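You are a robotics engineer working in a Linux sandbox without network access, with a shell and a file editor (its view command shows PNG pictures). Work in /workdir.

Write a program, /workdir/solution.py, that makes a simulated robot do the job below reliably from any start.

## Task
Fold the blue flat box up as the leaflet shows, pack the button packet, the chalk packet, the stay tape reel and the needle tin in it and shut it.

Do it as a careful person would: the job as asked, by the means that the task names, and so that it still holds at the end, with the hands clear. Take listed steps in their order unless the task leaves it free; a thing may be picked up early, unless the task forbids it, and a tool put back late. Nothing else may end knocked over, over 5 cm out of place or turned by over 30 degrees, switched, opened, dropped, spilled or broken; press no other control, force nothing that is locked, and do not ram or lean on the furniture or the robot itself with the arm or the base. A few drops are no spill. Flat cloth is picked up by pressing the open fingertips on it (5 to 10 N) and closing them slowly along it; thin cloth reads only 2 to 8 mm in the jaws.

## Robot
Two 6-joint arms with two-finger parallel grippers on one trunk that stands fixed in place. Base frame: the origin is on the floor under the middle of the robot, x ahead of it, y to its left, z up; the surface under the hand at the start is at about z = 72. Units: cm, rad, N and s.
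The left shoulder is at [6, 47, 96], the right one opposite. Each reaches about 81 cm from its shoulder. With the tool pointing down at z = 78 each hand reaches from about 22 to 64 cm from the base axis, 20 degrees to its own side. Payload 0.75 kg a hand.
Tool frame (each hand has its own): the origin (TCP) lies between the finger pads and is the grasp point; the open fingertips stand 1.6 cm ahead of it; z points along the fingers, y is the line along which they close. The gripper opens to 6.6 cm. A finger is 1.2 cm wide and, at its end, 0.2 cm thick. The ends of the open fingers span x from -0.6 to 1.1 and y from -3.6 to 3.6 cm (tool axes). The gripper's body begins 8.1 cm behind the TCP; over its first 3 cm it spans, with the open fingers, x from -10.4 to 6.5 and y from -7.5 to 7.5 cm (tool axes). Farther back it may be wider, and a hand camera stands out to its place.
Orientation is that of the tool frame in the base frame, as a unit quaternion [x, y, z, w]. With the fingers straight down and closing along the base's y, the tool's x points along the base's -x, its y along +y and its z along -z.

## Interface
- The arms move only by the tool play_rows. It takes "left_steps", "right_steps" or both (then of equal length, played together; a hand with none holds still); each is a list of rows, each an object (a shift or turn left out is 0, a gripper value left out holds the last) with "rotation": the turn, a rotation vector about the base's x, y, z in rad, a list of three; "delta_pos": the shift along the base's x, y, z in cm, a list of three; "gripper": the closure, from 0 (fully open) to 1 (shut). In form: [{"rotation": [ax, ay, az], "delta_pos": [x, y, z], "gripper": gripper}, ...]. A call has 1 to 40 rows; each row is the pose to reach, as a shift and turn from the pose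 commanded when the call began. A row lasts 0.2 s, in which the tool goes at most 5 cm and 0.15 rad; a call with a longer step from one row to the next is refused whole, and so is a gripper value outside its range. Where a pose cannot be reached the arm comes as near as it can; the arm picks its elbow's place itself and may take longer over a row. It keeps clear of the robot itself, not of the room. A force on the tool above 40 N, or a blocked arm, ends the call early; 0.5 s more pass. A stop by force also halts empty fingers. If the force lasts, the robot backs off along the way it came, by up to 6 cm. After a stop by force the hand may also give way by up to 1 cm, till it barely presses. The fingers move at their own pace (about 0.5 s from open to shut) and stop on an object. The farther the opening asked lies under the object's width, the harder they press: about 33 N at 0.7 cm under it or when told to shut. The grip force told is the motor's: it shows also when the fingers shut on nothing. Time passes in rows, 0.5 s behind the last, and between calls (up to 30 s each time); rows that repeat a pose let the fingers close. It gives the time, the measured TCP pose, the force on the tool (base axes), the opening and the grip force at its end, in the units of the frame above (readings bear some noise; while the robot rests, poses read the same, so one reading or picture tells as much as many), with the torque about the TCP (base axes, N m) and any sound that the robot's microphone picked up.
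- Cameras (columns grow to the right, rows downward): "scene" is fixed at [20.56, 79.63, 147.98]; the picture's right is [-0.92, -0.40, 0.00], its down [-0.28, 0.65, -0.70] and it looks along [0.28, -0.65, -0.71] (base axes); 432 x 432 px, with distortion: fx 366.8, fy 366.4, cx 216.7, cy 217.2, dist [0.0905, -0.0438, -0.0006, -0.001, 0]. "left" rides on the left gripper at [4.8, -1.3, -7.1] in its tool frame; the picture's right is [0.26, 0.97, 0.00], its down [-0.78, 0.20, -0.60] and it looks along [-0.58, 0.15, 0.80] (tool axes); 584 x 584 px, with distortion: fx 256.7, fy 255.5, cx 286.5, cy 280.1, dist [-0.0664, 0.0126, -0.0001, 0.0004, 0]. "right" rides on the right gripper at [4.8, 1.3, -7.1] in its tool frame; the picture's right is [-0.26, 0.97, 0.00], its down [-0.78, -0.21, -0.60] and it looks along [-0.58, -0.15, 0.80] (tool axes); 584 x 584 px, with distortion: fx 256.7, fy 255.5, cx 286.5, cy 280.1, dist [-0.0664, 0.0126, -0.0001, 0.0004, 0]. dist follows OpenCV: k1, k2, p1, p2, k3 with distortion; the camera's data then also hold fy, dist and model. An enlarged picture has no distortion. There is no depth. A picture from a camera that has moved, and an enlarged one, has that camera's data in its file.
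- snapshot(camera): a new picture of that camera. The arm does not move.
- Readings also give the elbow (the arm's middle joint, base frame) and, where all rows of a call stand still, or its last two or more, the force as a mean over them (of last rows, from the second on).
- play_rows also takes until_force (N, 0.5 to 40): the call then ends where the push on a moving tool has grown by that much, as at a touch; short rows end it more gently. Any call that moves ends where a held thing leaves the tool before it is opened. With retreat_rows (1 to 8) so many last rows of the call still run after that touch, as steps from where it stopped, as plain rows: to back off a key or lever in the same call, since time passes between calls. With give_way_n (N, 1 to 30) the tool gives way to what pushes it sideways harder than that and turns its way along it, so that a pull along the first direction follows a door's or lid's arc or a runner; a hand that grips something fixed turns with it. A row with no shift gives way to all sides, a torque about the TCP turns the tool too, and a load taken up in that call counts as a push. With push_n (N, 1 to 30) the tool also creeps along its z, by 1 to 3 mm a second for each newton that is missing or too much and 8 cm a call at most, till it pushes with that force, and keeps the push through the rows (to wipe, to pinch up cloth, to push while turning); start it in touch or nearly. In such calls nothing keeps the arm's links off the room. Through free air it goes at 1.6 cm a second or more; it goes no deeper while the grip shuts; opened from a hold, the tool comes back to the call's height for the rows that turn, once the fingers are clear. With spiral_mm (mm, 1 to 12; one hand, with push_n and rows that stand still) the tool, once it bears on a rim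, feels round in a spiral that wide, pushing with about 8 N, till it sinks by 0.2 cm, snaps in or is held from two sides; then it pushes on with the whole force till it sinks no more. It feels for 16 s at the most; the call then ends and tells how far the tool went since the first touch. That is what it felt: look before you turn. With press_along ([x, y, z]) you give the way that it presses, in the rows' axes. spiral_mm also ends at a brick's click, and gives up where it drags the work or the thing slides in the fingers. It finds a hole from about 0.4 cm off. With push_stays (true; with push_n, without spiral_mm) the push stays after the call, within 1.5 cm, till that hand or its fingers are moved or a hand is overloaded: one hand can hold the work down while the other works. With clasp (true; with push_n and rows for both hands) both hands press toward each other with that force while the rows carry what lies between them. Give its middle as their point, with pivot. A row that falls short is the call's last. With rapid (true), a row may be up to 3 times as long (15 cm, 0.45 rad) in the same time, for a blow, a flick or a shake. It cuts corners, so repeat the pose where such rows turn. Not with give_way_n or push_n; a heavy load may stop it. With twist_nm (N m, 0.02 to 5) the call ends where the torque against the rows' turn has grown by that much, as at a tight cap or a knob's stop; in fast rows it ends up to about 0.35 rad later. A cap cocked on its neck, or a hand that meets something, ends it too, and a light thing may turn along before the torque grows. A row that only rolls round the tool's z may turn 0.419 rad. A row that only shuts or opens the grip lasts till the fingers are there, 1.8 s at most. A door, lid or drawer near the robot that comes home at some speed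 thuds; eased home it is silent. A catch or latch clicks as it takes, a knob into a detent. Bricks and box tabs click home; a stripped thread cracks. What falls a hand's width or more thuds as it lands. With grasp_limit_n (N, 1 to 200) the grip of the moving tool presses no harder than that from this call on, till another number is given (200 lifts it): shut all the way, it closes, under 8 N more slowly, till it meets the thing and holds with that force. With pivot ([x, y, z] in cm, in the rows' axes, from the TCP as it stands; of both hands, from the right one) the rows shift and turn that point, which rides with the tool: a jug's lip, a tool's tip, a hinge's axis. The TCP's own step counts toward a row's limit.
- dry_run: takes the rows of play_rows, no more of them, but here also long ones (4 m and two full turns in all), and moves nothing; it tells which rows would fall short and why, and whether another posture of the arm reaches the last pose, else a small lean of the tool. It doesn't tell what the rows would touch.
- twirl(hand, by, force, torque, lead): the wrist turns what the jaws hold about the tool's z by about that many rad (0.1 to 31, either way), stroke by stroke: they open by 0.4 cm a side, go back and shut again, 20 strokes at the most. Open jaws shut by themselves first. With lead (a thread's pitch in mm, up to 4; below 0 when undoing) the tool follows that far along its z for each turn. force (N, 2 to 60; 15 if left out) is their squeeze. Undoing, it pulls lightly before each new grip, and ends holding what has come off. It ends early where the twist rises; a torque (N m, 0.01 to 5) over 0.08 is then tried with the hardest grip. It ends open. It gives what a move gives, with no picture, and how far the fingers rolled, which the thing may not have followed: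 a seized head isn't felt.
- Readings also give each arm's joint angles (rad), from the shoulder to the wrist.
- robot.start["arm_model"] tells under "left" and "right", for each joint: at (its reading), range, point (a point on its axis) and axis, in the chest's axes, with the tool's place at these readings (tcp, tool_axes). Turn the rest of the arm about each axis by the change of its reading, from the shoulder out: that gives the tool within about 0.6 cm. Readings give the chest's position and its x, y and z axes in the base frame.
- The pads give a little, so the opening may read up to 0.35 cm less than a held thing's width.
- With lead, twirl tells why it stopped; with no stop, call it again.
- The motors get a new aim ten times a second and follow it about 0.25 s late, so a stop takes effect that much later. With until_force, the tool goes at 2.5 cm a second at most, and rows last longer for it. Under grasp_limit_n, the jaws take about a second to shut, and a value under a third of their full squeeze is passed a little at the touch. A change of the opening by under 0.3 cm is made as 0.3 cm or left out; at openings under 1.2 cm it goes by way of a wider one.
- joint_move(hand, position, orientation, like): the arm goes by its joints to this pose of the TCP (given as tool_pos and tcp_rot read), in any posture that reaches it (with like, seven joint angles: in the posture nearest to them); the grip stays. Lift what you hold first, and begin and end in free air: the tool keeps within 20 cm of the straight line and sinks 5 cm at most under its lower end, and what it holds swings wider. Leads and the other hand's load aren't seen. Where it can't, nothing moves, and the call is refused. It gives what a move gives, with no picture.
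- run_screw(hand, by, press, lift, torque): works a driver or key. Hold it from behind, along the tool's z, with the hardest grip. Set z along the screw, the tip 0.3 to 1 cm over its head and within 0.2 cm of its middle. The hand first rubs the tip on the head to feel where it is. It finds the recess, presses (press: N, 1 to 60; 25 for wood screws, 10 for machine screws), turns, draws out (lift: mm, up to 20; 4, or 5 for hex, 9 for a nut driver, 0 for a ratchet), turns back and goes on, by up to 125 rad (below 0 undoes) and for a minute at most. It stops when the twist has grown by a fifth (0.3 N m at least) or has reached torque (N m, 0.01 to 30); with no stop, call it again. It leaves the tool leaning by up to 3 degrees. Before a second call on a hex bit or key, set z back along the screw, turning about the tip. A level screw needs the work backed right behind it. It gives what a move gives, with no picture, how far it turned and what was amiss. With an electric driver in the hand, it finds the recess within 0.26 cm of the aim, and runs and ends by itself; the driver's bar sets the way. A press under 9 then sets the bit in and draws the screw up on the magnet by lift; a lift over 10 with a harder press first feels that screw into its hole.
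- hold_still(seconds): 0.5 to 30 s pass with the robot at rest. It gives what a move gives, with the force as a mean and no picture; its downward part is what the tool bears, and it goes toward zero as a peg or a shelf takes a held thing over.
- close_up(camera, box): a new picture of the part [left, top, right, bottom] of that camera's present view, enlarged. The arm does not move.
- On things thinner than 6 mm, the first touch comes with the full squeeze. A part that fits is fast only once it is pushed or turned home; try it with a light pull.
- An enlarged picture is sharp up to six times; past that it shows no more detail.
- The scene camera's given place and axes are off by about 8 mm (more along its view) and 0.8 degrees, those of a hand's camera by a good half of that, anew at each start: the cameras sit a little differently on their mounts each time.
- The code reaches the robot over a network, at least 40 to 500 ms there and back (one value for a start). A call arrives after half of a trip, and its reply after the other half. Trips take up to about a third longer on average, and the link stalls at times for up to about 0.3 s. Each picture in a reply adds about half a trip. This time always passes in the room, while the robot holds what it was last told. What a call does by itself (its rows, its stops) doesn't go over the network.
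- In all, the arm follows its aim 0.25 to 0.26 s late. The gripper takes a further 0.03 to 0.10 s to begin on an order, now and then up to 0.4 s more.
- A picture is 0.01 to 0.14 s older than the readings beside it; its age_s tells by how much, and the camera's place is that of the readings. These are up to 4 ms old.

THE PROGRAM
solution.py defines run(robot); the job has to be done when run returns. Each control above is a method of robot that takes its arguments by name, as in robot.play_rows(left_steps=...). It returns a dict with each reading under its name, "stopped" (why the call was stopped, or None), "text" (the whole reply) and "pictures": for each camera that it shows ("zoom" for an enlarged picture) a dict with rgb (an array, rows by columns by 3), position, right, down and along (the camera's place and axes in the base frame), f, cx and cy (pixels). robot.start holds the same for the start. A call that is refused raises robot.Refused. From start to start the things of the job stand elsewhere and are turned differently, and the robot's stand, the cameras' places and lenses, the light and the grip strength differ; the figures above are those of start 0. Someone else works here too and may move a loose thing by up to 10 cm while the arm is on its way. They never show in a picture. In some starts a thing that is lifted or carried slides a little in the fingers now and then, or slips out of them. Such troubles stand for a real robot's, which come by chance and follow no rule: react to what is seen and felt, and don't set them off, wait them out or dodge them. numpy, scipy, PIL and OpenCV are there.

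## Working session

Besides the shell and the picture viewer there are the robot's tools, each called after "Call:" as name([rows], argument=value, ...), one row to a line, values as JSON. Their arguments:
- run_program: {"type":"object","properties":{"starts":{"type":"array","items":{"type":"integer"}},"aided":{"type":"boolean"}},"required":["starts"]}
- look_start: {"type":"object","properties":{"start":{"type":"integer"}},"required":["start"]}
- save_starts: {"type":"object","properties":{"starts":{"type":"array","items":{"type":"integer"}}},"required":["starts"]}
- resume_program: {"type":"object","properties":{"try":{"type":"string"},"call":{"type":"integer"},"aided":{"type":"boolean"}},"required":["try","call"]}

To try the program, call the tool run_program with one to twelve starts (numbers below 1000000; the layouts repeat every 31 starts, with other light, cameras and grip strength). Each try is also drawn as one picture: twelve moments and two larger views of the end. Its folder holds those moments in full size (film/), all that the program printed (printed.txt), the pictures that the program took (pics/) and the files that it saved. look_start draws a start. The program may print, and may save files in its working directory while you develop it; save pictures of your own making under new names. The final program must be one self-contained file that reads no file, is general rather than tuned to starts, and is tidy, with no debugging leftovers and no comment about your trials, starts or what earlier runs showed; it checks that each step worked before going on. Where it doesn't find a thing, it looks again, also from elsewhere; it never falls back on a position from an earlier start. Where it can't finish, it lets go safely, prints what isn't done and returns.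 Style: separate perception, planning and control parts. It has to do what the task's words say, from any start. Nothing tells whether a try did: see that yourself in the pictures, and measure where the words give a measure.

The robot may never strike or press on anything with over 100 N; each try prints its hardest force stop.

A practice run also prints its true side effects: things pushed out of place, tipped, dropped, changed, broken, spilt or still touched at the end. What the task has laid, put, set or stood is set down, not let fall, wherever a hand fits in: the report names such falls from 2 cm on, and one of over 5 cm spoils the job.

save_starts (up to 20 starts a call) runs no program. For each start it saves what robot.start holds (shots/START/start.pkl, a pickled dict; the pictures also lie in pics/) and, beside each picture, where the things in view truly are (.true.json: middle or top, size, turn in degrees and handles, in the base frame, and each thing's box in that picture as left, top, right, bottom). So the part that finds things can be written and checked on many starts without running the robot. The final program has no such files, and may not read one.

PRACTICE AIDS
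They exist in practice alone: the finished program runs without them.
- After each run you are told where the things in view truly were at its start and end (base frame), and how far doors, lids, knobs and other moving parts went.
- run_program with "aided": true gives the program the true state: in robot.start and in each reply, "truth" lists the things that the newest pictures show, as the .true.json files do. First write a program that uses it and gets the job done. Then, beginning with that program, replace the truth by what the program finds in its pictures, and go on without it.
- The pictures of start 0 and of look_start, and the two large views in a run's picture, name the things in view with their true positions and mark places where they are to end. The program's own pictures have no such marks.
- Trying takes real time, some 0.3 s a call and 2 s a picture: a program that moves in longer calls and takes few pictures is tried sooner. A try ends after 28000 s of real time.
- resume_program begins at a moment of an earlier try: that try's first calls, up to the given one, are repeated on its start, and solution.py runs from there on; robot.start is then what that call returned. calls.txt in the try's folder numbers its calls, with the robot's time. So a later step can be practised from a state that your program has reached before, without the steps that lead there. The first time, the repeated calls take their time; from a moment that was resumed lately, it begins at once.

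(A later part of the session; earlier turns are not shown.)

Call:
run_program(starts=[24,25,26,27,28,29,30,1000,1001,1002], aided=false)

```text
start 24: the program ran to its end; ended at 2288 s after 1019 calls; force stops 0; side effects: none; picture: runs/092_start24/film.png
truly, at the start (base frame, cm): blue flat box middle [41.2, 27.4, 72.1], turned -30.0 degrees; button packet middle [48.6, 2.3, 73.6], turned -162.0 degrees; blue flat box inside top [41.3, 27.6, 72.3], turned -30.0 degrees; chalk packet middle [43.1, -8.6, 73.6], turned -162.0 degrees; stay tape reel middle [40.4, -0.4, 73.6], turned -162.0 degrees; needle tin middle [51.2, -5.9, 73.6], turned -162.0 degrees; blue flat box front wall middle [36.2, 19.0, 72.1], turned to -0.0 degrees (shut 90.0, open 0.0); blue flat box wall top middle [34.9, 16.7, 72.1], turned to -0.0 degrees (shut 90.0, open 0.0); blue flat box left side middle [31.2, 33.3, 72.1], turned to 0.0 degrees (shut 90.0, open 0.0); blue flat box inner wall middle [33.5, 14.4, 72.1], turned to 0.0 degrees (shut 90.0, open 0.0); blue flat box left front ear middle [26.2, 24.6, 72.1], turned to -0.0 degrees (shut 90.0, open 0.0); blue flat box right side middle [51.1, 21.6, 72.1], turned to 0.0 degrees (shut 90.0, open 0.0); blue flat box back wall middle [46.1, 35.9, 72.1], turned to -0.0 degrees (shut 90.0, open 0.0); blue flat box right front ear middle [46.0, 13.0, 72.1], turned to -0.0 degrees (shut 90.0, open 0.0); blue flat box left back ear middle [36.2, 41.6, 72.1], turned to 0.0 degrees (shut 90.0, open 0.0); blue flat box right back ear middle [56.0, 30.0, 72.1], turned to 0.0 degrees (shut 90.0, open 0.0)
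truly, at the end (base frame, cm): blue flat box middle [29.9, 6.3, 72.1], turned 18.0 degrees; button packet middle [25.1, 9.3, 73.1], turned 17.0 degrees; blue flat box inside top [29.8, 6.4, 72.3], turned 18.0 degrees; chalk packet middle [27.0, 3.0, 73.1], turned -73.0 degrees; stay tape reel middle [33.1, 11.0, 73.1], turned -174.0 degrees; needle tin middle [34.3, 6.0, 73.1], turned -114.0 degrees; work basket middle [59.5, -43.0, 76.5], turned 0.0 degrees; beige shorts middle [61.6, -42.4, 75.7], its own corners (two of the hem, then the upper outer ends) [[62.6, -37.8, 72.5], [49.6, -38.7, 72.5], [49.8, -49.2, 73.0], [64.6, -51.7, 72.6]], the middle of its top edge [54.0, -44.4, 72.5], 18% lying open
truly, parts that move: blue flat box front wall turns from 90 (shut) to 0 (open) degrees: -0 at the start, -0 to 93 on the way, 89.4 at the end; blue flat box wall top turns from 90 (shut) to 0 (open) degrees: -0 at the start, -0 to 97.6 on the way, 92 at the end; blue flat box left side turns from 90 (shut) to 0 (open) degrees: 0 at the start, 0 to 139.7 on the way, 89.4 at the end; blue flat box inner wall turns from 90 (shut) to 0 (open) degrees: 0 at the start, 0 to 107.7 on the way, 87.1 at the end; blue flat box left front ear turns from 90 (shut) to 0 (open) degrees: -0 at the start, -7.4 to 149.9 on the way, 89.6 at the end; blue flat box right side turns from 90 (shut) to 0 (open) degrees: 0 at the start, 0 to 140.1 on the way, 89.4 at the end; blue flat box back wall turns from 90 (shut) to 0 (open) degrees: -0 at the start, -1.3 to 90.6 on the way, 87.4 at the end; blue flat box right front ear turns from 90 (shut) to 0 (open) degrees: -0 at the start, -8.1 to 148.6 on the way, 89.6 at the end
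The box is folded, packed and shut.

start 25: the program ran to its end; ended at 2055 s after 1038 calls; force stops 1, the hardest at 40 N; side effects: none; picture: runs/092_start25/film.png
truly, at the start (base frame, cm): blue flat box middle [28.0, 17.6, 72.1], turned -63.0 degrees; button packet middle [35.9, -16.0, 73.6], turned 4.0 degrees; blue flat box inside top [28.2, 17.6, 72.3], turned -63.0 degrees; chalk packet middle [43.9, -6.8, 73.6], turned 4.0 degrees; stay tape reel middle [44.5, -15.4, 73.6], turned 4.0 degrees; needle tin middle [35.3, -7.4, 73.6], turned 4.0 degrees; blue flat box right back ear middle [41.9, 11.6, 72.1], turned to 0.0 degrees (shut 90.0, open 0.0); blue flat box back wall middle [36.8, 21.9, 72.1], turned to -0.0 degrees (shut 90.0, open 0.0); blue flat box right side middle [33.2, 7.3, 72.1], turned to 0.0 degrees (shut 90.0, open 0.0); blue flat box right lid wing middle [50.0, 16.8, 72.1], turned to 0.0 degrees (shut 90.0, open 0.0); blue flat box lid middle [45.1, 26.1, 72.1], turned to 0.0 degrees (shut 90.0, open 0.0); trimmings board middle [39.9, -11.4, 72.4], turned 4.0 degrees; blue flat box left back ear middle [31.6, 32.2, 72.1], turned to 0.0 degrees (shut 90.0, open 0.0); blue flat box right front ear middle [24.2, 2.8, 72.1], turned to -0.0 degrees (shut 90.0, open 0.0); blue flat box front wall middle [19.3, 13.2, 72.1], turned to -0.0 degrees (shut 90.0, open 0.0); blue flat box left side middle [22.9, 27.9, 72.1], turned to 0.0 degrees (shut 90.0, open 0.0)
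truly, at the end (base frame, cm): blue flat box middle [32.3, 4.7, 72.1], turned 6.0 degrees; button packet middle [36.4, 3.4, 73.1], turned -84.0 degrees; blue flat box inside top [32.3, 4.8, 72.3], turned 6.0 degrees; chalk packet middle [28.5, 2.0, 73.1], turned 95.0 degrees; stay tape reel middle [28.1, 8.1, 73.1], turned 9.0 degrees; needle tin middle [36.0, 8.3, 73.1], turned 11.0 degrees; work basket middle [54.5, -48.0, 76.5], turned 0.0 degrees; beige shorts middle [56.6, -47.4, 75.7], its own corners (two of the hem, then the upper outer ends) [[57.6, -42.8, 72.5], [44.6, -43.7, 72.5], [44.8, -54.2, 73.0], [59.6, -56.7, 72.6]], the middle of its top edge [49.0, -49.4, 72.5], 18% lying open; pressing cloth middle [54.4, 70.1, 74.4], its own corners [[53.4, 68.0, 73.7], [47.0, 80.5, 73.1], [50.7, 78.8, 75.0], [68.2, 59.8, 72.1]], 28% lying open
truly, parts that move: blue flat box right back ear turns from 90 (shut) to 0 (open) degrees: 0 at the start, -6.8 to 151.7 on the way, 89.4 at the end; blue flat box back wall turns from 90 (shut) to 0 (open) degrees: -0 at the start, -1.3 to 90.6 on the way, 87.3 at the end; blue flat box right side turns from 90 (shut) to 0 (open) degrees: 0 at the start, 0 to 139.3 on the way, 89.2 at the end; blue flat box right lid wing turns from 90 (shut) to 0 (open) degrees: 0 at the start, 0 to 156.6 on the way, 93.6 at the end; blue flat box lid turns from 90 (shut) to 0 (open) degrees: 0 at the start, -0.8 to 92.9 on the way, 92.9 at the end; blue flat box left back ear turns from 90 (shut) to 0 (open) degrees: 0 at the start, -10.2 to 149 on the way, 89.4 at the end; blue flat box right front ear turns from 90 (shut) to 0 (open) degrees: -0 at the start, -6.7 to 149.4 on the way, 89.6 at the end; blue flat box front wall turns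 from 90 (shut) to 0 (open) degrees: -0 at the start, -0 to 93.5 on the way, 89.4 at the end
The box is folded, packed and shut.

start 26: the program did not end by itself; ended at 1469 s after 775 calls; force stops 0; side effects: none; picture: runs/092_start26/film.png
truly, at the start (base frame, cm): blue flat box middle [44.3, 32.8, 72.1], turned -57.0 degrees; button packet middle [49.6, -11.9, 73.6], turned 96.0 degrees; blue flat box inside top [44.4, 32.9, 72.3], turned -57.0 degrees; chalk packet middle [40.2, -4.2, 73.6], turned 96.0 degrees; stay tape reel middle [48.8, -3.4, 73.6], turned 96.0 degrees; needle tin middle [41.1, -12.8, 73.6], turned 96.0 degrees; blue flat box front wall middle [36.1, 27.4, 72.1], turned to -0.0 degrees (shut 90.0, open 0.0); blue flat box wall top middle [33.8, 25.9, 72.1], turned to -0.0 degrees (shut 90.0, open 0.0); blue flat box inner wall middle [31.6, 24.5, 72.1], turned to 0.0 degrees (shut 90.0, open 0.0); blue flat box left side middle [38.0, 42.4, 72.1], turned to 0.0 degrees (shut 90.0, open 0.0); blue flat box left front ear middle [29.6, 36.9, 72.1], turned to -0.0 degrees (shut 90.0, open 0.0); blue flat box right side middle [50.6, 23.1, 72.1], turned to 0.0 degrees (shut 90.0, open 0.0); blue flat box right front ear middle [42.2, 17.7, 72.1], turned to -0.0 degrees (shut 90.0, open 0.0); blue flat box back wall middle [52.4, 38.1, 72.1], turned to -0.0 degrees (shut 90.0, open 0.0); trimmings board middle [44.9, -8.1, 72.4], turned 96.0 degrees; blue flat box left back ear middle [46.1, 47.7, 72.1], turned to 0.0 degrees (shut 90.0, open 0.0)
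truly, at the end (base frame, cm): blue flat box middle [54.5, 35.9, 72.1], turned 48.0 degrees; button packet middle [49.6, -11.9, 73.6], turned 96.0 degrees; blue flat box inside top [54.4, 36.0, 72.3], turned 48.0 degrees; chalk packet middle [40.2, -4.2, 73.6], turned 96.0 degrees; stay tape reel middle [48.8, -3.4, 73.6], turned 96.0 degrees; needle tin middle [41.1, -12.8, 73.6], turned 96.0 degrees; trimmings board middle [44.9, -8.1, 72.4], turned 96.0 degrees; blue flat box left front ear middle [55.6, 26.5, 74.5], turned to 89.6 degrees (shut 90.0, open 0.0); blue flat box left side middle [48.4, 29.2, 74.5], turned to 89.6 degrees (shut 90.0, open 0.0); blue flat box wall top middle [59.8, 31.1, 76.9], turned to 88.2 degrees (shut 90.0, open 0.0); blue flat box front wall middle [60.0, 30.9, 74.5], turned to 89.4 degrees (shut 90.0, open 0.0); blue flat box inner wall middle [59.5, 31.4, 74.6], turned to 90.9 degrees (shut 90.0, open 0.0); blue flat box left back ear middle [44.9, 35.9, 74.5], turned to 89.2 degrees (shut 90.0, open 0.0); work basket middle [59.5, -43.0, 76.5], turned 0.0 degrees; beige shorts middle [61.6, -42.4, 75.7], its own corners (two of the hem, then the upper outer ends) [[62.6, -37.8, 72.5], [49.6, -38.7, 72.5], [49.8, -49.2, 73.0], [64.6, -51.7, 72.6]], the middle of its top edge [54.0, -44.4, 72.5], 18% lying open; blue flat box left lid wing middle [37.1, 40.3, 80.8], turned to 94.6 degrees (shut 90.0, open 0.0)
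truly, parts that move: blue flat box front wall turns from 90 (shut) to 0 (open) degrees: -0 at the start, -0 to 94.6 on the way, 89.4 at the end; blue flat box wall top turns from 90 (shut) to 0 (open) degrees: -0 at the start, -0 to 97.9 on the way, 88.2 at the end; blue flat box inner wall turns from 90 (shut) to 0 (open) degrees: 0 at the start, 0 to 106.9 on the way, 90.9 at the end; blue flat box left side turns from 90 (shut) to 0 (open) degrees: 0 at the start, 0 to 140.6 on the way, 89.6 at the end; blue flat box left front ear turns from 90 (shut) to 0 (open) degrees: -0 at the start, -9.3 to 146.4 on the way, 89.6 at the end; blue flat box right side turns from 90 (shut) to 0 (open) degrees: 0 at the start, 0 to 139.7 on the way, 89.3 at the end; blue flat box right front ear turns from 90 (shut) to 0 (open) degrees: -0 at the start, -7.4 to 150.7 on the way, 89.6 at the end; blue flat box back wall turns from 90 (shut) to 0 (open) degrees: -0 at the start, -1.2 to 84.4 on the way, 37.6 at the end

start 27: the program ran to its end; ended at 3178 s after 1280 calls; force stops 1, the hardest at 40 N; side effects: none; picture: runs/092_start27/film.png
truly, at the start (base frame, cm): blue flat box middle [32.2, 26.4, 72.1], turned -67.0 degrees; button packet middle [33.5, 0.5, 73.6], turned -132.0 degrees; blue flat box inside top [32.4, 26.4, 72.3], turned -67.0 degrees; chalk packet middle [34.1, -11.7, 73.6], turned -132.0 degrees; stay tape reel middle [27.7, -5.9, 73.6], turned -132.0 degrees; needle tin middle [39.9, -5.3, 73.6], turned -132.0 degrees; trimmings board middle [33.8, -5.6, 72.4], turned -132.0 degrees; blue flat box right front ear middle [27.5, 11.9, 72.1], turned to -0.0 degrees (shut 90.0, open 0.0); blue flat box back wall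 middle [41.2, 30.2, 72.1], turned to -0.0 degrees (shut 90.0, open 0.0); blue flat box lid middle [49.7, 33.8, 72.1], turned to 0.0 degrees (shut 90.0, open 0.0); blue flat box left back ear middle [36.7, 40.8, 72.1], turned to 0.0 degrees (shut 90.0, open 0.0); blue flat box left lid wing middle [45.9, 43.6, 72.1], turned to 0.0 degrees (shut 90.0, open 0.0); blue flat box right side middle [36.7, 15.8, 72.1], turned to 0.0 degrees (shut 90.0, open 0.0); blue flat box left side middle [27.7, 37.0, 72.1], turned to 0.0 degrees (shut 90.0, open 0.0); blue flat box lid flap middle [57.8, 37.3, 72.1], turned to 0.0 degrees (shut 90.0, open 0.0); blue flat box right back ear middle [45.7, 19.6, 72.1], turned to 0.0 degrees (shut 90.0, open 0.0)
truly, at the end (base frame, cm): blue flat box middle [40.6, 9.4, 72.1], turned -38.0 degrees; button packet middle [42.4, 5.1, 73.1], turned 52.0 degrees; blue flat box inside top [40.8, 9.5, 72.3], turned -38.0 degrees; stay tape reel middle [35.9, 9.7, 73.1], turned 8.0 degrees; work basket middle [54.5, -38.0, 76.5], turned 0.0 degrees; beige shorts middle [56.6, -37.4, 75.7], its own corners (two of the hem, then the upper outer ends) [[57.6, -32.8, 72.5], [44.6, -33.7, 72.5], [44.8, -44.2, 73.0], [59.6, -46.7, 72.6]], the middle of its top edge [49.0, -39.4, 72.5], 18% lying open
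truly, parts that move: blue flat box right front ear turns from 90 (shut) to 0 (open) degrees: -0 at the start, -6.5 to 149.3 on the way, 89.6 at the end; blue flat box back wall turns from 90 (shut) to 0 (open) degrees: -0 at the start, -1.4 to 90.6 on the way, 87.3 at the end; blue flat box lid turns from 90 (shut) to 0 (open) degrees: 0 at the start, -0.8 to 92.9 on the way, 92.9 at the end; blue flat box left back ear turns from 90 (shut) to 0 (open) degrees: 0 at the start, -9 to 148 on the way, 89.4 at the end; blue flat box left lid wing turns from 90 (shut) to 0 (open) degrees: 0 at the start, 0 to 160.1 on the way, 95.3 at the end; blue flat box right side turns from 90 (shut) to 0 (open) degrees: 0 at the start, 0 to 139 on the way, 89.3 at the end; blue flat box left side turns from 90 (shut) to 0 (open) degrees: 0 at the start, 0 to 140.3 on the way, 89.3 at the end; blue flat box lid flap turns from 90 (shut) to 0 (open) degrees: 0 at the start, 0 to 118.1 on the way, 86.7 at the end
The box is folded, packed and shut.

start 28: the program did not end by itself; ended at 568 s after 268 calls; force stops 0; side effects: none; picture: runs/092_start28/film.png
truly, at the start (base frame, cm): blue flat box middle [50.7, 31.2, 72.1], turned 37.0 degrees; button packet middle [45.6, -11.7, 73.6], turned 176.0 degrees; blue flat box inside top [50.6, 31.3, 72.3], turned 37.0 degrees; chalk packet middle [36.3, -19.6, 73.6], turned 176.0 degrees; stay tape reel middle [37.0, -11.1, 73.6], turned 176.0 degrees; needle tin middle [44.9, -20.3, 73.6], turned 176.0 degrees; blue flat box left side middle [41.5, 24.2, 72.1], turned to 0.0 degrees (shut 90.0, open 0.0); blue flat box left front ear middle [47.6, 16.2, 72.1], turned to -0.0 degrees (shut 90.0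, open 0.0); trimmings board middle [40.9, -15.7, 72.4], turned 176.0 degrees; blue flat box left back ear middle [35.6, 31.9, 72.1], turned to 0.0 degrees (shut 90.0, open 0.0); blue flat box front wall middle [56.6, 23.4, 72.1], turned to -0.0 degrees (shut 90.0, open 0.0); blue flat box wall top middle [58.2, 21.2, 72.1], turned to -0.0 degrees (shut 90.0, open 0.0); blue flat box inner wall middle [59.8, 19.1, 72.1], turned to 0.0 degrees (shut 90.0, open 0.0); blue flat box back wall middle [44.8, 38.9, 72.1], turned to -0.0 degrees (shut 90.0, open 0.0); blue flat box left lid wing middle [30.6, 40.2, 72.1], turned to 0.0 degrees (shut 90.0, open 0.0); blue flat box lid middle [39.1, 46.3, 72.1], turned to -0.0 degrees (shut 90.0, open 0.0)
truly, at the end (base frame, cm): blue flat box middle [44.2, 46.9, 72.2], turned -116.0 degrees; button packet middle [45.6, -11.7, 73.6], turned 176.0 degrees; blue flat box inside top [44.4, 46.8, 72.3], turned -116.0 degrees; chalk packet middle [36.3, -19.6, 73.6], turned 176.0 degrees; stay tape reel middle [37.0, -11.1, 73.6], turned 176.0 degrees; needle tin middle [44.9, -20.3, 73.6], turned 176.0 degrees; blue flat box right side middle [40.1, 38.3, 74.5], turned to 81.1 degrees (shut 90.0, open 0.0); blue flat box right front ear middle [34.7, 44.1, 74.9], turned to 83.8 degrees (shut 90.0, open 0.0); blue flat box right back ear middle [48.8, 34.1, 74.5], turned to -0.9 degrees (shut 90.0, open 0.0); blue flat box front wall middle [35.4, 51.2, 72.2], turned to 0.3 degrees (shut 90.0, open 0.0); blue flat box wall top middle [33.0, 52.3, 72.2], turned to -0.0 degrees (shut 90.0, open 0.0); blue flat box left front ear middle [40.5, 55.9, 74.8], turned to 85.8 degrees (shut 90.0, open 0.0); blue flat box back wall middle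 [53.0, 42.6, 72.1], turned to -0.0 degrees (shut 90.0, open 0.0); blue flat box inner wall middle [30.6, 53.5, 72.2], turned to 0.0 degrees (shut 90.0, open 0.0); blue flat box left back ear middle [53.7, 49.8, 74.8], turned to 86.4 degrees (shut 90.0, open 0.0); blue flat box left side middle [48.3, 55.4, 74.5], turned to 84.1 degrees (shut 90.0, open 0.0)
truly, parts that move: blue flat box left side turns from 90 (shut) to 0 (open) degrees: 0 at the start, 0 to 140.4 on the way, 84.1 at the end; blue flat box left front ear turns from 90 (shut) to 0 (open) degrees: -0 at the start, -8.9 to 151.8 on the way, 85.8 at the end; blue flat box left back ear turns from 90 (shut) to 0 (open) degrees: 0 at the start, -9.2 to 152.7 on the way, 86.4 at the end; blue flat box front wall turns from 90 (shut) to 0 (open) degrees: -0 at the start, -0.1 to 0.9 on the way, 0.3 at the end; blue flat box wall top turns from 90 (shut) to 0 (open) degrees: -0 at the start, -0 to -0 on the way, -0 at the end; blue flat box inner wall turns from 90 (shut) to 0 (open) degrees: 0 at the start, 0 to 0 on the way, 0 at the end; blue flat box back wall turns from 90 (shut) to 0 (open) degrees: -0 at the start, -0.6 to 1 on the way, -0 at the end; blue flat box left lid wing turns from 90 (shut) to 0 (open) degrees: 0 at the start, 0 to 0.1 on the way, 0.1 at the end

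start 29: the program ran to its end; ended at 2083 s after 972 calls; force stops 0; side effects: none; picture: runs/092_start29/film.png
truly, at the start (base frame, cm): blue flat box middle [49.6, 20.8, 72.1], turned -19.0 degrees; button packet middle [41.8, -9.8, 73.6], turned -51.0 degrees; blue flat box inside top [49.6, 21.0, 72.3], turned -19.0 degrees; chalk packet middle [53.8, -11.2, 73.6], turned -51.0 degrees; stay tape reel middle [47.1, -16.5, 73.6], turned -51.0 degrees; needle tin middle [48.5, -4.4, 73.6], turned -51.0 degrees; blue flat box left side middle [38.7, 24.5, 72.1], turned to 0.0 degrees (shut 90.0, open 0.0); blue flat box left back ear middle [41.8, 33.7, 72.1], turned to 0.0 degrees (shut 90.0, open 0.0); blue flat box back wall middle [52.7, 30.1, 72.1], turned to -0.0 degrees (shut 90.0, open 0.0); blue flat box left front ear middle [35.5, 15.0, 72.1], turned to -0.0 degrees (shut 90.0, open 0.0); blue flat box front wall middle [46.5, 11.5, 72.1], turned to -0.0 degrees (shut 90.0, open 0.0); blue flat box left lid wing middle [45.8, 42.4, 72.1], turned to 0.0 degrees (shut 90.0, open 0.0); blue flat box lid middle [55.6, 38.8, 72.1], turned to 0.0 degrees (shut 90.0, open 0.0); blue flat box wall top middle [45.6, 9.0, 72.1], turned to -0.0 degrees (shut 90.0, open 0.0); trimmings board middle [47.8, -10.5, 72.4], turned -51.0 degrees; blue flat box right side middle [60.5, 17.1, 72.1], turned to 0.0 degrees (shut 90.0, open 0.0)
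truly, at the end (base frame, cm): blue flat box middle [32.2, 5.2, 72.1], turned -4.0 degrees; needle tin middle [28.4, 8.7, 73.1], turned -25.0 degrees
truly, parts that move: blue flat box left side turns from 90 (shut) to 0 (open) degrees: 0 at the start, 0 to 140.5 on the way, 89.3 at the end; blue flat box left back ear turns from 90 (shut) to 0 (open) degrees: 0 at the start, -9.3 to 152.9 on the way, 89.4 at the end; blue flat box back wall turns from 90 (shut) to 0 (open) degrees: -0 at the start, -1.3 to 90.6 on the way, 87.3 at the end; blue flat box left front ear turns from 90 (shut) to 0 (open) degrees: -0 at the start, -9 to 150.2 on the way, 89.6 at the end; blue flat box front wall turns from 90 (shut) to 0 (open) degrees: -0 at the start, -0 to 91.6 on the way, 89.4 at the end; blue flat box left lid wing turns from 90 (shut) to 0 (open) degrees: 0 at the start, 0 to 158.4 on the way, 94.5 at the end; blue flat box lid turns from 90 (shut) to 0 (open) degrees: 0 at the start, -0.6 to 92.8 on the way, 92.8 at the end; blue flat box wall top turns from 90 (shut) to 0 (open) degrees: -0 at the start, -0 to 97.9 on the way, 88.2 at the end
The box is folded, packed and shut.

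start 30: the program ran to its end; ended at 2626 s after 1242 calls; force stops 0; side effects: none; picture: runs/092_start30/film.png
truly, at the start (base frame, cm): blue flat box middle [40.3, 12.1, 72.1], turned -30.0 degrees; button packet middle [42.6, -28.1, 73.6], turned 45.0 degrees; blue flat box inside top [40.3, 12.3, 72.3], turned -30.0 degrees; chalk packet middle [42.5, -15.9, 73.6], turned 45.0 degrees; stay tape reel middle [48.6, -22.0, 73.6], turned 45.0 degrees; needle tin middle [36.5, -22.1, 73.6], turned 45.0 degrees; blue flat box front wall middle [35.3, 3.7, 72.1], turned to -0.0 degrees (shut 90.0, open 0.0); blue flat box wall top middle [33.9, 1.4, 72.1], turned to -0.0 degrees (shut 90.0, open 0.0); blue flat box right side middle [50.2, 6.3, 72.1], turned to 0.0 degrees (shut 90.0, open 0.0); blue flat box right front ear middle [45.1, -2.3, 72.1], turned to -0.0 degrees (shut 90.0, open 0.0); blue flat box inner wall middle [32.6, -0.9, 72.1], turned to 0.0 degrees (shut 90.0, open 0.0); blue flat box back wall middle [45.2, 20.6, 72.1], turned to -0.0 degrees (shut 90.0, open 0.0); blue flat box left side middle [30.3, 18.0, 72.1], turned to 0.0 degrees (shut 90.0, open 0.0); blue flat box right back ear middle [55.1, 14.7, 72.1], turned to 0.0 degrees (shut 90.0, open 0.0); blue flat box left front ear middle [25.3, 9.4, 72.1], turned to -0.0 degrees (shut 90.0, open 0.0); trimmings board middle [42.5, -22.0, 72.4], turned 45.0 degrees
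truly, at the end (base frame, cm): blue flat box middle [30.7, -2.1, 72.1], turned -12.0 degrees; blue flat box inside top [30.7, -1.9, 72.3], turned -12.0 degrees; chalk packet middle [26.4, -3.5, 73.1], turned 77.0 degrees; trimmings board middle [42.0, -22.0, 72.4], turned 45.0 degrees; blue flat box wall top middle [29.2, -9.0, 76.9], turned to 87.9 degrees (shut 90.0, open 0.0); blue flat box right front ear middle [35.3, -10.3, 74.5], turned to 89.6 degrees (shut 90.0, open 0.0); blue flat box front wall middle [29.1, -9.3, 74.5], turned to 89.4 degrees (shut 90.0, open 0.0); blue flat box inner wall middle [29.3, -8.6, 74.6], turned to 91.2 degrees (shut 90.0, open 0.0); blue flat box lid flap middle [29.4, -8.2, 74.9], turned to 86.9 degrees (shut 90.0, open 0.0)
truly, parts that move: blue flat box front wall turns from 90 (shut) to 0 (open) degrees: -0 at the start, -1.2 to 93.3 on the way, 89.4 at the end; blue flat box wall top turns from 90 (shut) to 0 (open) degrees: -0 at the start, -0 to 98 on the way, 87.9 at the end; blue flat box right side turns from 90 (shut) to 0 (open) degrees: 0 at the start, 0 to 140.7 on the way, 89.2 at the end; blue flat box right front ear turns from 90 (shut) to 0 (open) degrees: -0 at the start, -9.5 to 147.9 on the way, 89.6 at the end; blue flat box inner wall turns from 90 (shut) to 0 (open) degrees: 0 at the start, 0 to 107.6 on the way, 91.2 at the end; blue flat box back wall turns from 90 (shut) to 0 (open) degrees: -0 at the start, -1.8 to 91.3 on the way, 87.3 at the end; blue flat box left side turns from 90 (shut) to 0 (open) degrees: 0 at the start, 0 to 140.1 on the way, 89.2 at the end; blue flat box right back ear turns from 90 (shut) to 0 (open) degrees: 0 at the start, -9.8 to 152.3 on the way, 89.4 at the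 end
The box is folded, packed and shut.

start 1000: the program ran to its end; ended at 1547 s after 825 calls; force stops 0; side effects: none; picture: runs/092_start1000/film.png
truly, at the start (base frame, cm): blue flat box middle [31.6, 27.9, 72.1], turned -14.0 degrees; button packet middle [44.7, -3.1, 73.6], turned 98.0 degrees; blue flat box inside top [31.7, 28.1, 72.3], turned -14.0 degrees; chalk packet middle [34.9, 4.2, 73.6], turned 98.0 degrees; stay tape reel middle [43.4, 5.4, 73.6], turned 98.0 degrees; needle tin middle [36.1, -4.3, 73.6], turned 98.0 degrees; blue flat box right lid wing middle [46.4, 44.2, 72.1], turned to 0.0 degrees (shut 90.0, open 0.0); blue flat box right back ear middle [45.1, 34.6, 72.1], turned to 0.0 degrees (shut 90.0, open 0.0); blue flat box lid middle [36.2, 46.4, 72.1], turned to 0.0 degrees (shut 90.0, open 0.0); blue flat box back wall middle [34.0, 37.4, 72.1], turned to -0.0 degrees (shut 90.0, open 0.0); blue flat box lid flap middle [38.3, 54.9, 72.1], turned to 0.0 degrees (shut 90.0, open 0.0); blue flat box right side middle [42.8, 25.2, 72.1], turned to 0.0 degrees (shut 90.0, open 0.0); blue flat box left lid wing middle [26.0, 49.2, 72.1], turned to 0.0 degrees (shut 90.0, open 0.0); blue flat box left back ear middle [22.8, 40.1, 72.1], turned to 0.0 degrees (shut 90.0, open 0.0); trimmings board middle [39.8, 0.6, 72.4], turned 98.0 degrees; blue flat box left side middle [20.4, 30.7, 72.1], turned to 0.0 degrees (shut 90.0, open 0.0)
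truly, at the end (base frame, cm): blue flat box middle [36.5, 33.7, 72.2], turned -34.0 degrees; button packet middle [43.4, -3.6, 73.6], turned 104.0 degrees; blue flat box inside top [36.6, 33.9, 72.3], turned -34.0 degrees; chalk packet middle [33.0, 2.7, 73.6], turned 104.0 degrees; stay tape reel middle [41.3, 4.7, 73.6], turned 104.0 degrees; needle tin middle [35.0, -5.7, 73.6], turned 104.0 degrees; blue flat box left back ear middle [34.9, 43.6, 74.8], turned to 84.4 degrees (shut 90.0, open 0.0); blue flat box right back ear middle [46.1, 36.0, 74.7], turned to 85.9 degrees (shut 90.0, open 0.0); blue flat box back wall middle [41.9, 41.9, 72.2], turned to -0.0 degrees (shut 90.0, open 0.0); blue flat box lid middle [47.1, 49.6, 72.2], turned to -0.0 degrees (shut 90.0, open 0.0); blue flat box left side middle [28.7, 39.0, 74.5], turned to 83.9 degrees (shut 90.0, open 0.0); blue flat box right side middle [44.3, 28.5, 74.5], turned to 84.6 degrees (shut 90.0, open 0.0); blue flat box inner wall middle [30.7, 25.1, 78.7], turned to 45.0 degrees (shut 90.0, open 0.0); blue flat box left lid wing middle [38.5, 55.6, 72.2], turned to 0.2 degrees (shut 90.0, open 0.0); blue flat box right lid wing middle [55.9, 44.0, 72.2], turned to 0.4 degrees (shut 90.0, open 0.0); blue flat box left front ear middle [27.1, 31.4, 74.8], turned to 88.7 degrees (shut 90.0, open 0.0)
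truly, parts that move: blue flat box right lid wing turns from 90 (shut) to 0 (open) degrees: 0 at the start, 0 to 0.4 on the way, 0.4 at the end; blue flat box right back ear turns from 90 (shut) to 0 (open) degrees: 0 at the start, -11.2 to 150.9 on the way, 85.9 at the end; blue flat box lid turns from 90 (shut) to 0 (open) degrees: 0 at the start, 0 to 0.2 on the way, -0 at the end; blue flat box back wall turns from 90 (shut) to 0 (open) degrees: -0 at the start, -1.5 to 0.9 on the way, -0 at the end; blue flat box lid flap turns from 90 (shut) to 0 (open) degrees: 0 at the start, 0 to 0.1 on the way, 0.1 at the end; blue flat box right side turns from 90 (shut) to 0 (open) degrees: 0 at the start, 0 to 141.4 on the way, 84.6 at the end; blue flat box left lid wing turns from 90 (shut) to 0 (open) degrees: 0 at the start, 0 to 0.2 on the way, 0.2 at the end; blue flat box left back ear turns from 90 (shut) to 0 (open) degrees: 0 at the start, -9 to 150.1 on the way, 84.4 at the end
Stopped, because the inner wall would not go where it should.
Not done: folding the box up with both tabs home, packing the button packet, packing the needle tin, packing the chalk packet, packing the stay tape reel, shutting the lid flush.

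start 1001: the program ran to its end; ended at 1952 s after 920 calls; force stops 0; side effects: none; picture: runs/092_start1001/film.png
truly, at the start (base frame, cm): blue flat box middle [50.0, 28.4, 72.1], turned 4.0 degrees; button packet middle [41.4, -10.0, 73.6], turned 4.0 degrees; blue flat box inside top [50.0, 28.5, 72.3], turned 4.0 degrees; chalk packet middle [49.4, -0.9, 73.6], turned 4.0 degrees; stay tape reel middle [50.0, -9.5, 73.6], turned 4.0 degrees; needle tin middle [40.8, -1.4, 73.6], turned 4.0 degrees; blue flat box back wall middle [49.3, 38.1, 72.1], turned to -0.0 degrees (shut 90.0, open 0.0); blue flat box left side middle [38.6, 27.5, 72.1], turned to 0.0 degrees (shut 90.0, open 0.0); blue flat box left back ear middle [37.8, 37.2, 72.1], turned to 0.0 degrees (shut 90.0, open 0.0); blue flat box front wall middle [50.8, 18.6, 72.1], turned to -0.0 degrees (shut 90.0, open 0.0); blue flat box right side middle [61.5, 29.3, 72.1], turned to 0.0 degrees (shut 90.0, open 0.0); blue flat box right back ear middle [60.7, 39.0, 72.1], turned to 0.0 degrees (shut 90.0, open 0.0); blue flat box lid middle [48.6, 47.3, 72.1], turned to 0.0 degrees (shut 90.0, open 0.0); blue flat box wall top middle [51.0, 15.9, 72.1], turned to -0.0 degrees (shut 90.0, open 0.0); blue flat box left front ear middle [39.3, 17.5, 72.1], turned to -0.0 degrees (shut 90.0, open 0.0); blue flat box left lid wing middle [38.1, 46.8, 72.1], turned to 0.0 degrees (shut 90.0, open 0.0)
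truly, at the end (base frame, cm): blue flat box middle [31.6, 11.5, 72.1], turned -6.0 degrees; button packet middle [27.6, 10.5, 73.1], turned 84.0 degrees; blue flat box inside top [31.6, 11.6, 72.3], turned -6.0 degrees; chalk packet middle [28.1, 15.8, 73.1], turned 175.0 degrees; needle tin middle [36.2, 14.0, 73.1], turned -33.0 degrees; blue flat box left back ear middle [25.9, 19.2, 74.5], turned to 89.4 degrees (shut 90.0, open 0.0); blue flat box back wall middle [32.4, 18.9, 74.5], turned to 87.3 degrees (shut 90.0, open 0.0)
truly, parts that move: blue flat box back wall turns from 90 (shut) to 0 (open) degrees: -0 at the start, -1.3 to 90.5 on the way, 87.3 at the end; blue flat box left side turns from 90 (shut) to 0 (open) degrees: 0 at the start, 0 to 139.8 on the way, 89.2 at the end; blue flat box left back ear turns from 90 (shut) to 0 (open) degrees: 0 at the start, -8 to 148.3 on the way, 89.4 at the end; blue flat box front wall turns from 90 (shut) to 0 (open) degrees: -0 at the start, -0 to 93.8 on the way, 89.4 at the end; blue flat box right side turns from 90 (shut) to 0 (open) degrees: 0 at the start, 0 to 140.2 on the way, 89.2 at the end; blue flat box right back ear turns from 90 (shut) to 0 (open) degrees: 0 at the start, -8.7 to 149.2 on the way, 89.4 at the end; blue flat box lid turns from 90 (shut) to 0 (open) degrees: 0 at the start, -0.7 to 92.8 on the way, 92.8 at the end; blue flat box wall top turns from 90 (shut) to 0 (open) degrees: -0 at the start, -0 to 98.7 on the way, 88.7 at the end
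The box is folded, packed and shut.

start 1002: the program ran to its end; ended at 1827 s after 854 calls; force stops 0; side effects: none; picture: runs/092_start1002/film.png
truly, at the start (base frame, cm): blue flat box middle [35.7, 34.4, 72.1], turned -107.0 degrees; button packet middle [42.1, -0.9, 73.6], turned 104.0 degrees; blue flat box inside top [35.9, 34.3, 72.3], turned -107.0 degrees; chalk packet middle [31.7, 5.5, 73.6], turned 104.0 degrees; stay tape reel middle [40.1, 7.5, 73.6], turned 104.0 degrees; needle tin middle [33.7, -2.9, 73.6], turned 104.0 degrees; trimmings board middle [36.9, 2.3, 72.4], turned 104.0 degrees; blue flat box front wall middle [26.3, 37.1, 72.1], turned to -0.0 degrees (shut 90.0, open 0.0); blue flat box wall top middle [23.8, 37.9, 72.1], turned to -0.0 degrees (shut 90.0, open 0.0); blue flat box right side middle [32.4, 23.3, 72.1], turned to 0.0 degrees (shut 90.0, open 0.0); blue flat box back wall middle [45.1, 31.6, 72.1], turned to -0.0 degrees (shut 90.0, open 0.0); blue flat box left side middle [39.0, 45.4, 72.1], turned to 0.0 degrees (shut 90.0, open 0.0); blue flat box inner wall middle [21.2, 38.7, 72.1], turned to 0.0 degrees (shut 90.0, open 0.0); blue flat box right front ear middle [22.8, 26.2, 72.1], turned to -0.0 degrees (shut 90.0, open 0.0); blue flat box left front ear middle [29.4, 48.2, 72.1], turned to -0.0 degrees (shut 90.0, open 0.0); blue flat box right back ear middle [41.7, 20.6, 72.1], turned to 0.0 degrees (shut 90.0, open 0.0)
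truly, at the end (base frame, cm): blue flat box middle [30.6, 22.0, 72.1], turned -166.0 degrees; button packet middle [35.3, 19.4, 73.1], turned 104.0 degrees; blue flat box inside top [30.6, 21.8, 72.3], turned -166.0 degrees; chalk packet middle [33.8, 25.0, 73.1], turned -75.0 degrees; stay tape reel middle [26.2, 23.0, 73.1], turned -63.0 degrees; needle tin middle [27.7, 16.8, 73.1], turned 118.0 degrees; blue flat box wall top middle [28.9, 28.9, 76.9], turned to 89.3 degrees (shut 90.0, open 0.0); blue flat box front wall middle [28.8, 29.2, 74.5], turned to 89.4 degrees (shut 90.0, open 0.0); blue flat box left front ear middle [34.9, 30.3, 74.4], turned to 89.6 degrees (shut 90.0, open 0.0); blue flat box inner wall middle [29.0, 28.5, 74.5], turned to 89.9 degrees (shut 90.0, open 0.0); blue flat box lid flap middle [29.1, 28.1, 74.8], turned to 86.6 degrees (shut 90.0, open 0.0); blue flat box right front ear middle [22.8, 27.4, 74.5], turned to 89.6 degrees (shut 90.0, open 0.0); work basket middle [54.5, -33.0, 76.5], turned 0.0 degrees; blue flat box lid middle [30.7, 21.3, 76.8], turned to 93.0 degrees (shut 90.0, open 0.0); beige shorts middle [56.6, -32.3, 75.7], its own corners (two of the hem, then the upper outer ends) [[57.6, -27.8, 72.5], [44.6, -28.7, 72.5], [44.8, -39.1, 73.0], [59.6, -41.7, 72.6]], the middle of its top edge [49.0, -34.4, 72.5], 18% lying open; blue flat box left lid wing middle [39.0, 23.6, 75.0], turned to 95.2 degrees (shut 90.0, open 0.0)
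truly, parts that move: blue flat box front wall turns from 90 (shut) to 0 (open) degrees: -0 at the start, -0 to 93.2 on the way, 89.4 at the end; blue flat box wall top turns from 90 (shut) to 0 (open) degrees: -0 at the start, -0 to 98 on the way, 89.3 at the end; blue flat box right side turns from 90 (shut) to 0 (open) degrees: 0 at the start, 0 to 140.8 on the way, 89.2 at the end; blue flat box back wall turns from 90 (shut) to 0 (open) degrees: -0 at the start, -1.9 to 90.6 on the way, 87.4 at the end; blue flat box left side turns from 90 (shut) to 0 (open) degrees: 0 at the start, 0 to 140.4 on the way, 91.4 at the end; blue flat box inner wall turns from 90 (shut) to 0 (open) degrees: 0 at the start, 0 to 107.1 on the way, 89.9 at the end; blue flat box right front ear turns from 90 (shut) to 0 (open) degrees: -0 at the start, -9.6 to 150.5 on the way, 89.6 at the end; blue flat box left front ear turns from 90 (shut) to 0 (open) degrees: -0 at the start, -8.9 to 148.4 on the way, 89.6 at the end
The box is folded, packed and shut.
```

```bash
cd /workdir; for s in 26 28; do echo == $s; ls -la --time-style=full-iso runs/092_start$s | cut -c24-120; cat runs/092_start$s/printed.txt | tail; tail -8 runs/092_start$s/calls.txt | cut -c1-200; ls -l --time-style=full-iso runs/092_start$s/pics | tail -3 | cut -c24-120; done; for s in 24 25 27 29 30 1000 1001 1002; do ls -l --time-style=full-iso runs/092_start$s/film.png | cut -c24-120; done; ps aux | grep -i "solution\|robot_link" | head; free -m; grep -n "while " solution.py
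```

```text
== 26

ent    4096 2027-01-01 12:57:47.036599684 +0000 .
ent    4096 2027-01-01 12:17:49.860485084 +0000 ..
ent   17067 1970-01-01 00:00:00.000000000 +0000 calls.txt
ent    4096 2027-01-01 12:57:46.904599678 +0000 film
ent 1063426 1970-01-01 00:00:00.000000000 +0000 film.png
ent   12288 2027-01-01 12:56:22.613645780 +0000 pics
ent       0 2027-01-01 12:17:31.002374673 +0000 printed.txt
ent  138214 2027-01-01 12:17:30.677385419 +0000 solution.py
768 1458.0 s play_rows
769 1459.4 s play_rows
770 1461.8 s joint_move
771 1461.9 s snapshot
772 1463.9 s joint_move
773 1464.0 s snapshot
774 1468.3 s joint_move
775 1468.4 s snapshot
t 396036 1970-01-01 00:00:00.000000000 +0000 832_left.png
t    278 1970-01-01 00:00:00.000000000 +0000 834_left.json
t 370212 1970-01-01 00:00:00.000000000 +0000 834_left.png
== 28

ent   4096 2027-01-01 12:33:33.300530187 +0000 .
ent   4096 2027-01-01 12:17:49.860485084 +0000 ..
ent   5726 1970-01-01 00:00:00.000000000 +0000 calls.txt
ent   4096 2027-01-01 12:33:33.265113705 +0000 film
ent 970275 1970-01-01 00:00:00.000000000 +0000 film.png
ent   4096 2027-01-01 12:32:31.758796513 +0000 pics
ent      0 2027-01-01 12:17:10.480790724 +0000 printed.txt
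ent 138214 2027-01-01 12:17:10.097370933 +0000 solution.py
261 560.0 s play_rows
262 561.5 s play_rows
263 562.5 s play_rows
264 564.0 s play_rows
265 565.3 s joint_move
266 565.4 s snapshot
267 567.3 s joint_move
268 567.5 s snapshot
t 525611 1970-01-01 00:00:00.000000000 +0000 305_left.png
t    277 1970-01-01 00:00:00.000000000 +0000 307_left.json
t 517005 1970-01-01 00:00:00.000000000 +0000 307_left.png
t 1044105 1970-01-01 00:00:00.000000000 +0000 runs/092_start24/film.png
t 1078354 1970-01-01 00:00:00.000000000 +0000 runs/092_start25/film.png
t 1042762 1970-01-01 00:00:00.000000000 +0000 runs/092_start27/film.png
t 920968 1970-01-01 00:00:00.000000000 +0000 runs/092_start29/film.png
t 1007279 1970-01-01 00:00:00.000000000 +0000 runs/092_start30/film.png
t 1052330 1970-01-01 00:00:00.000000000 +0000 runs/092_start1000/film.png
t 1018274 1970-01-01 00:00:00.000000000 +0000 runs/092_start1001/film.png
t 975981 1970-01-01 00:00:00.000000000 +0000 runs/092_start1002/film.png
agent    19893  0.0  0.0   4324  2808 ?        S    13:44   0:00 grep -i solution\|robot_link
               total        used        free      shared  buff/cache   available
Mem:            3984         337        3688          13         166        3647
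Swap:              0           0           0
1315:    """One fingertip pins the lid while the other closes toward it and lays the wing over farther than a pinch can.
1410:    """Pinch the inner wall, lead it over the ears, then push it down with one finger while the other backs the wall.
1537:    while move and len(sequence) < count:
1674:        while aims:
1901:# The upper fingertip rides on the lid while the lower one bends the flap in and then draws out over the front wall.
2196:        while move := next_move(self.carton, self.tries, self.locked, self.room, arm.linkage, arm.joints):
2471:        while not all(item.pose for item in self.items) and (view := next(views, None)):
2525:        while todo := [item for item in self.loose_items() if self.tries[item.name] < 12]:
2617:        while True:
2635:        """See how the lid stands while a hand holds the back wall; it is like one of the cartons."""
2646:        """The front hand backs the tray while the other one pushes the lid over, and then rises above the lid."""
2716:        while not is_tucked(self.carton):
```

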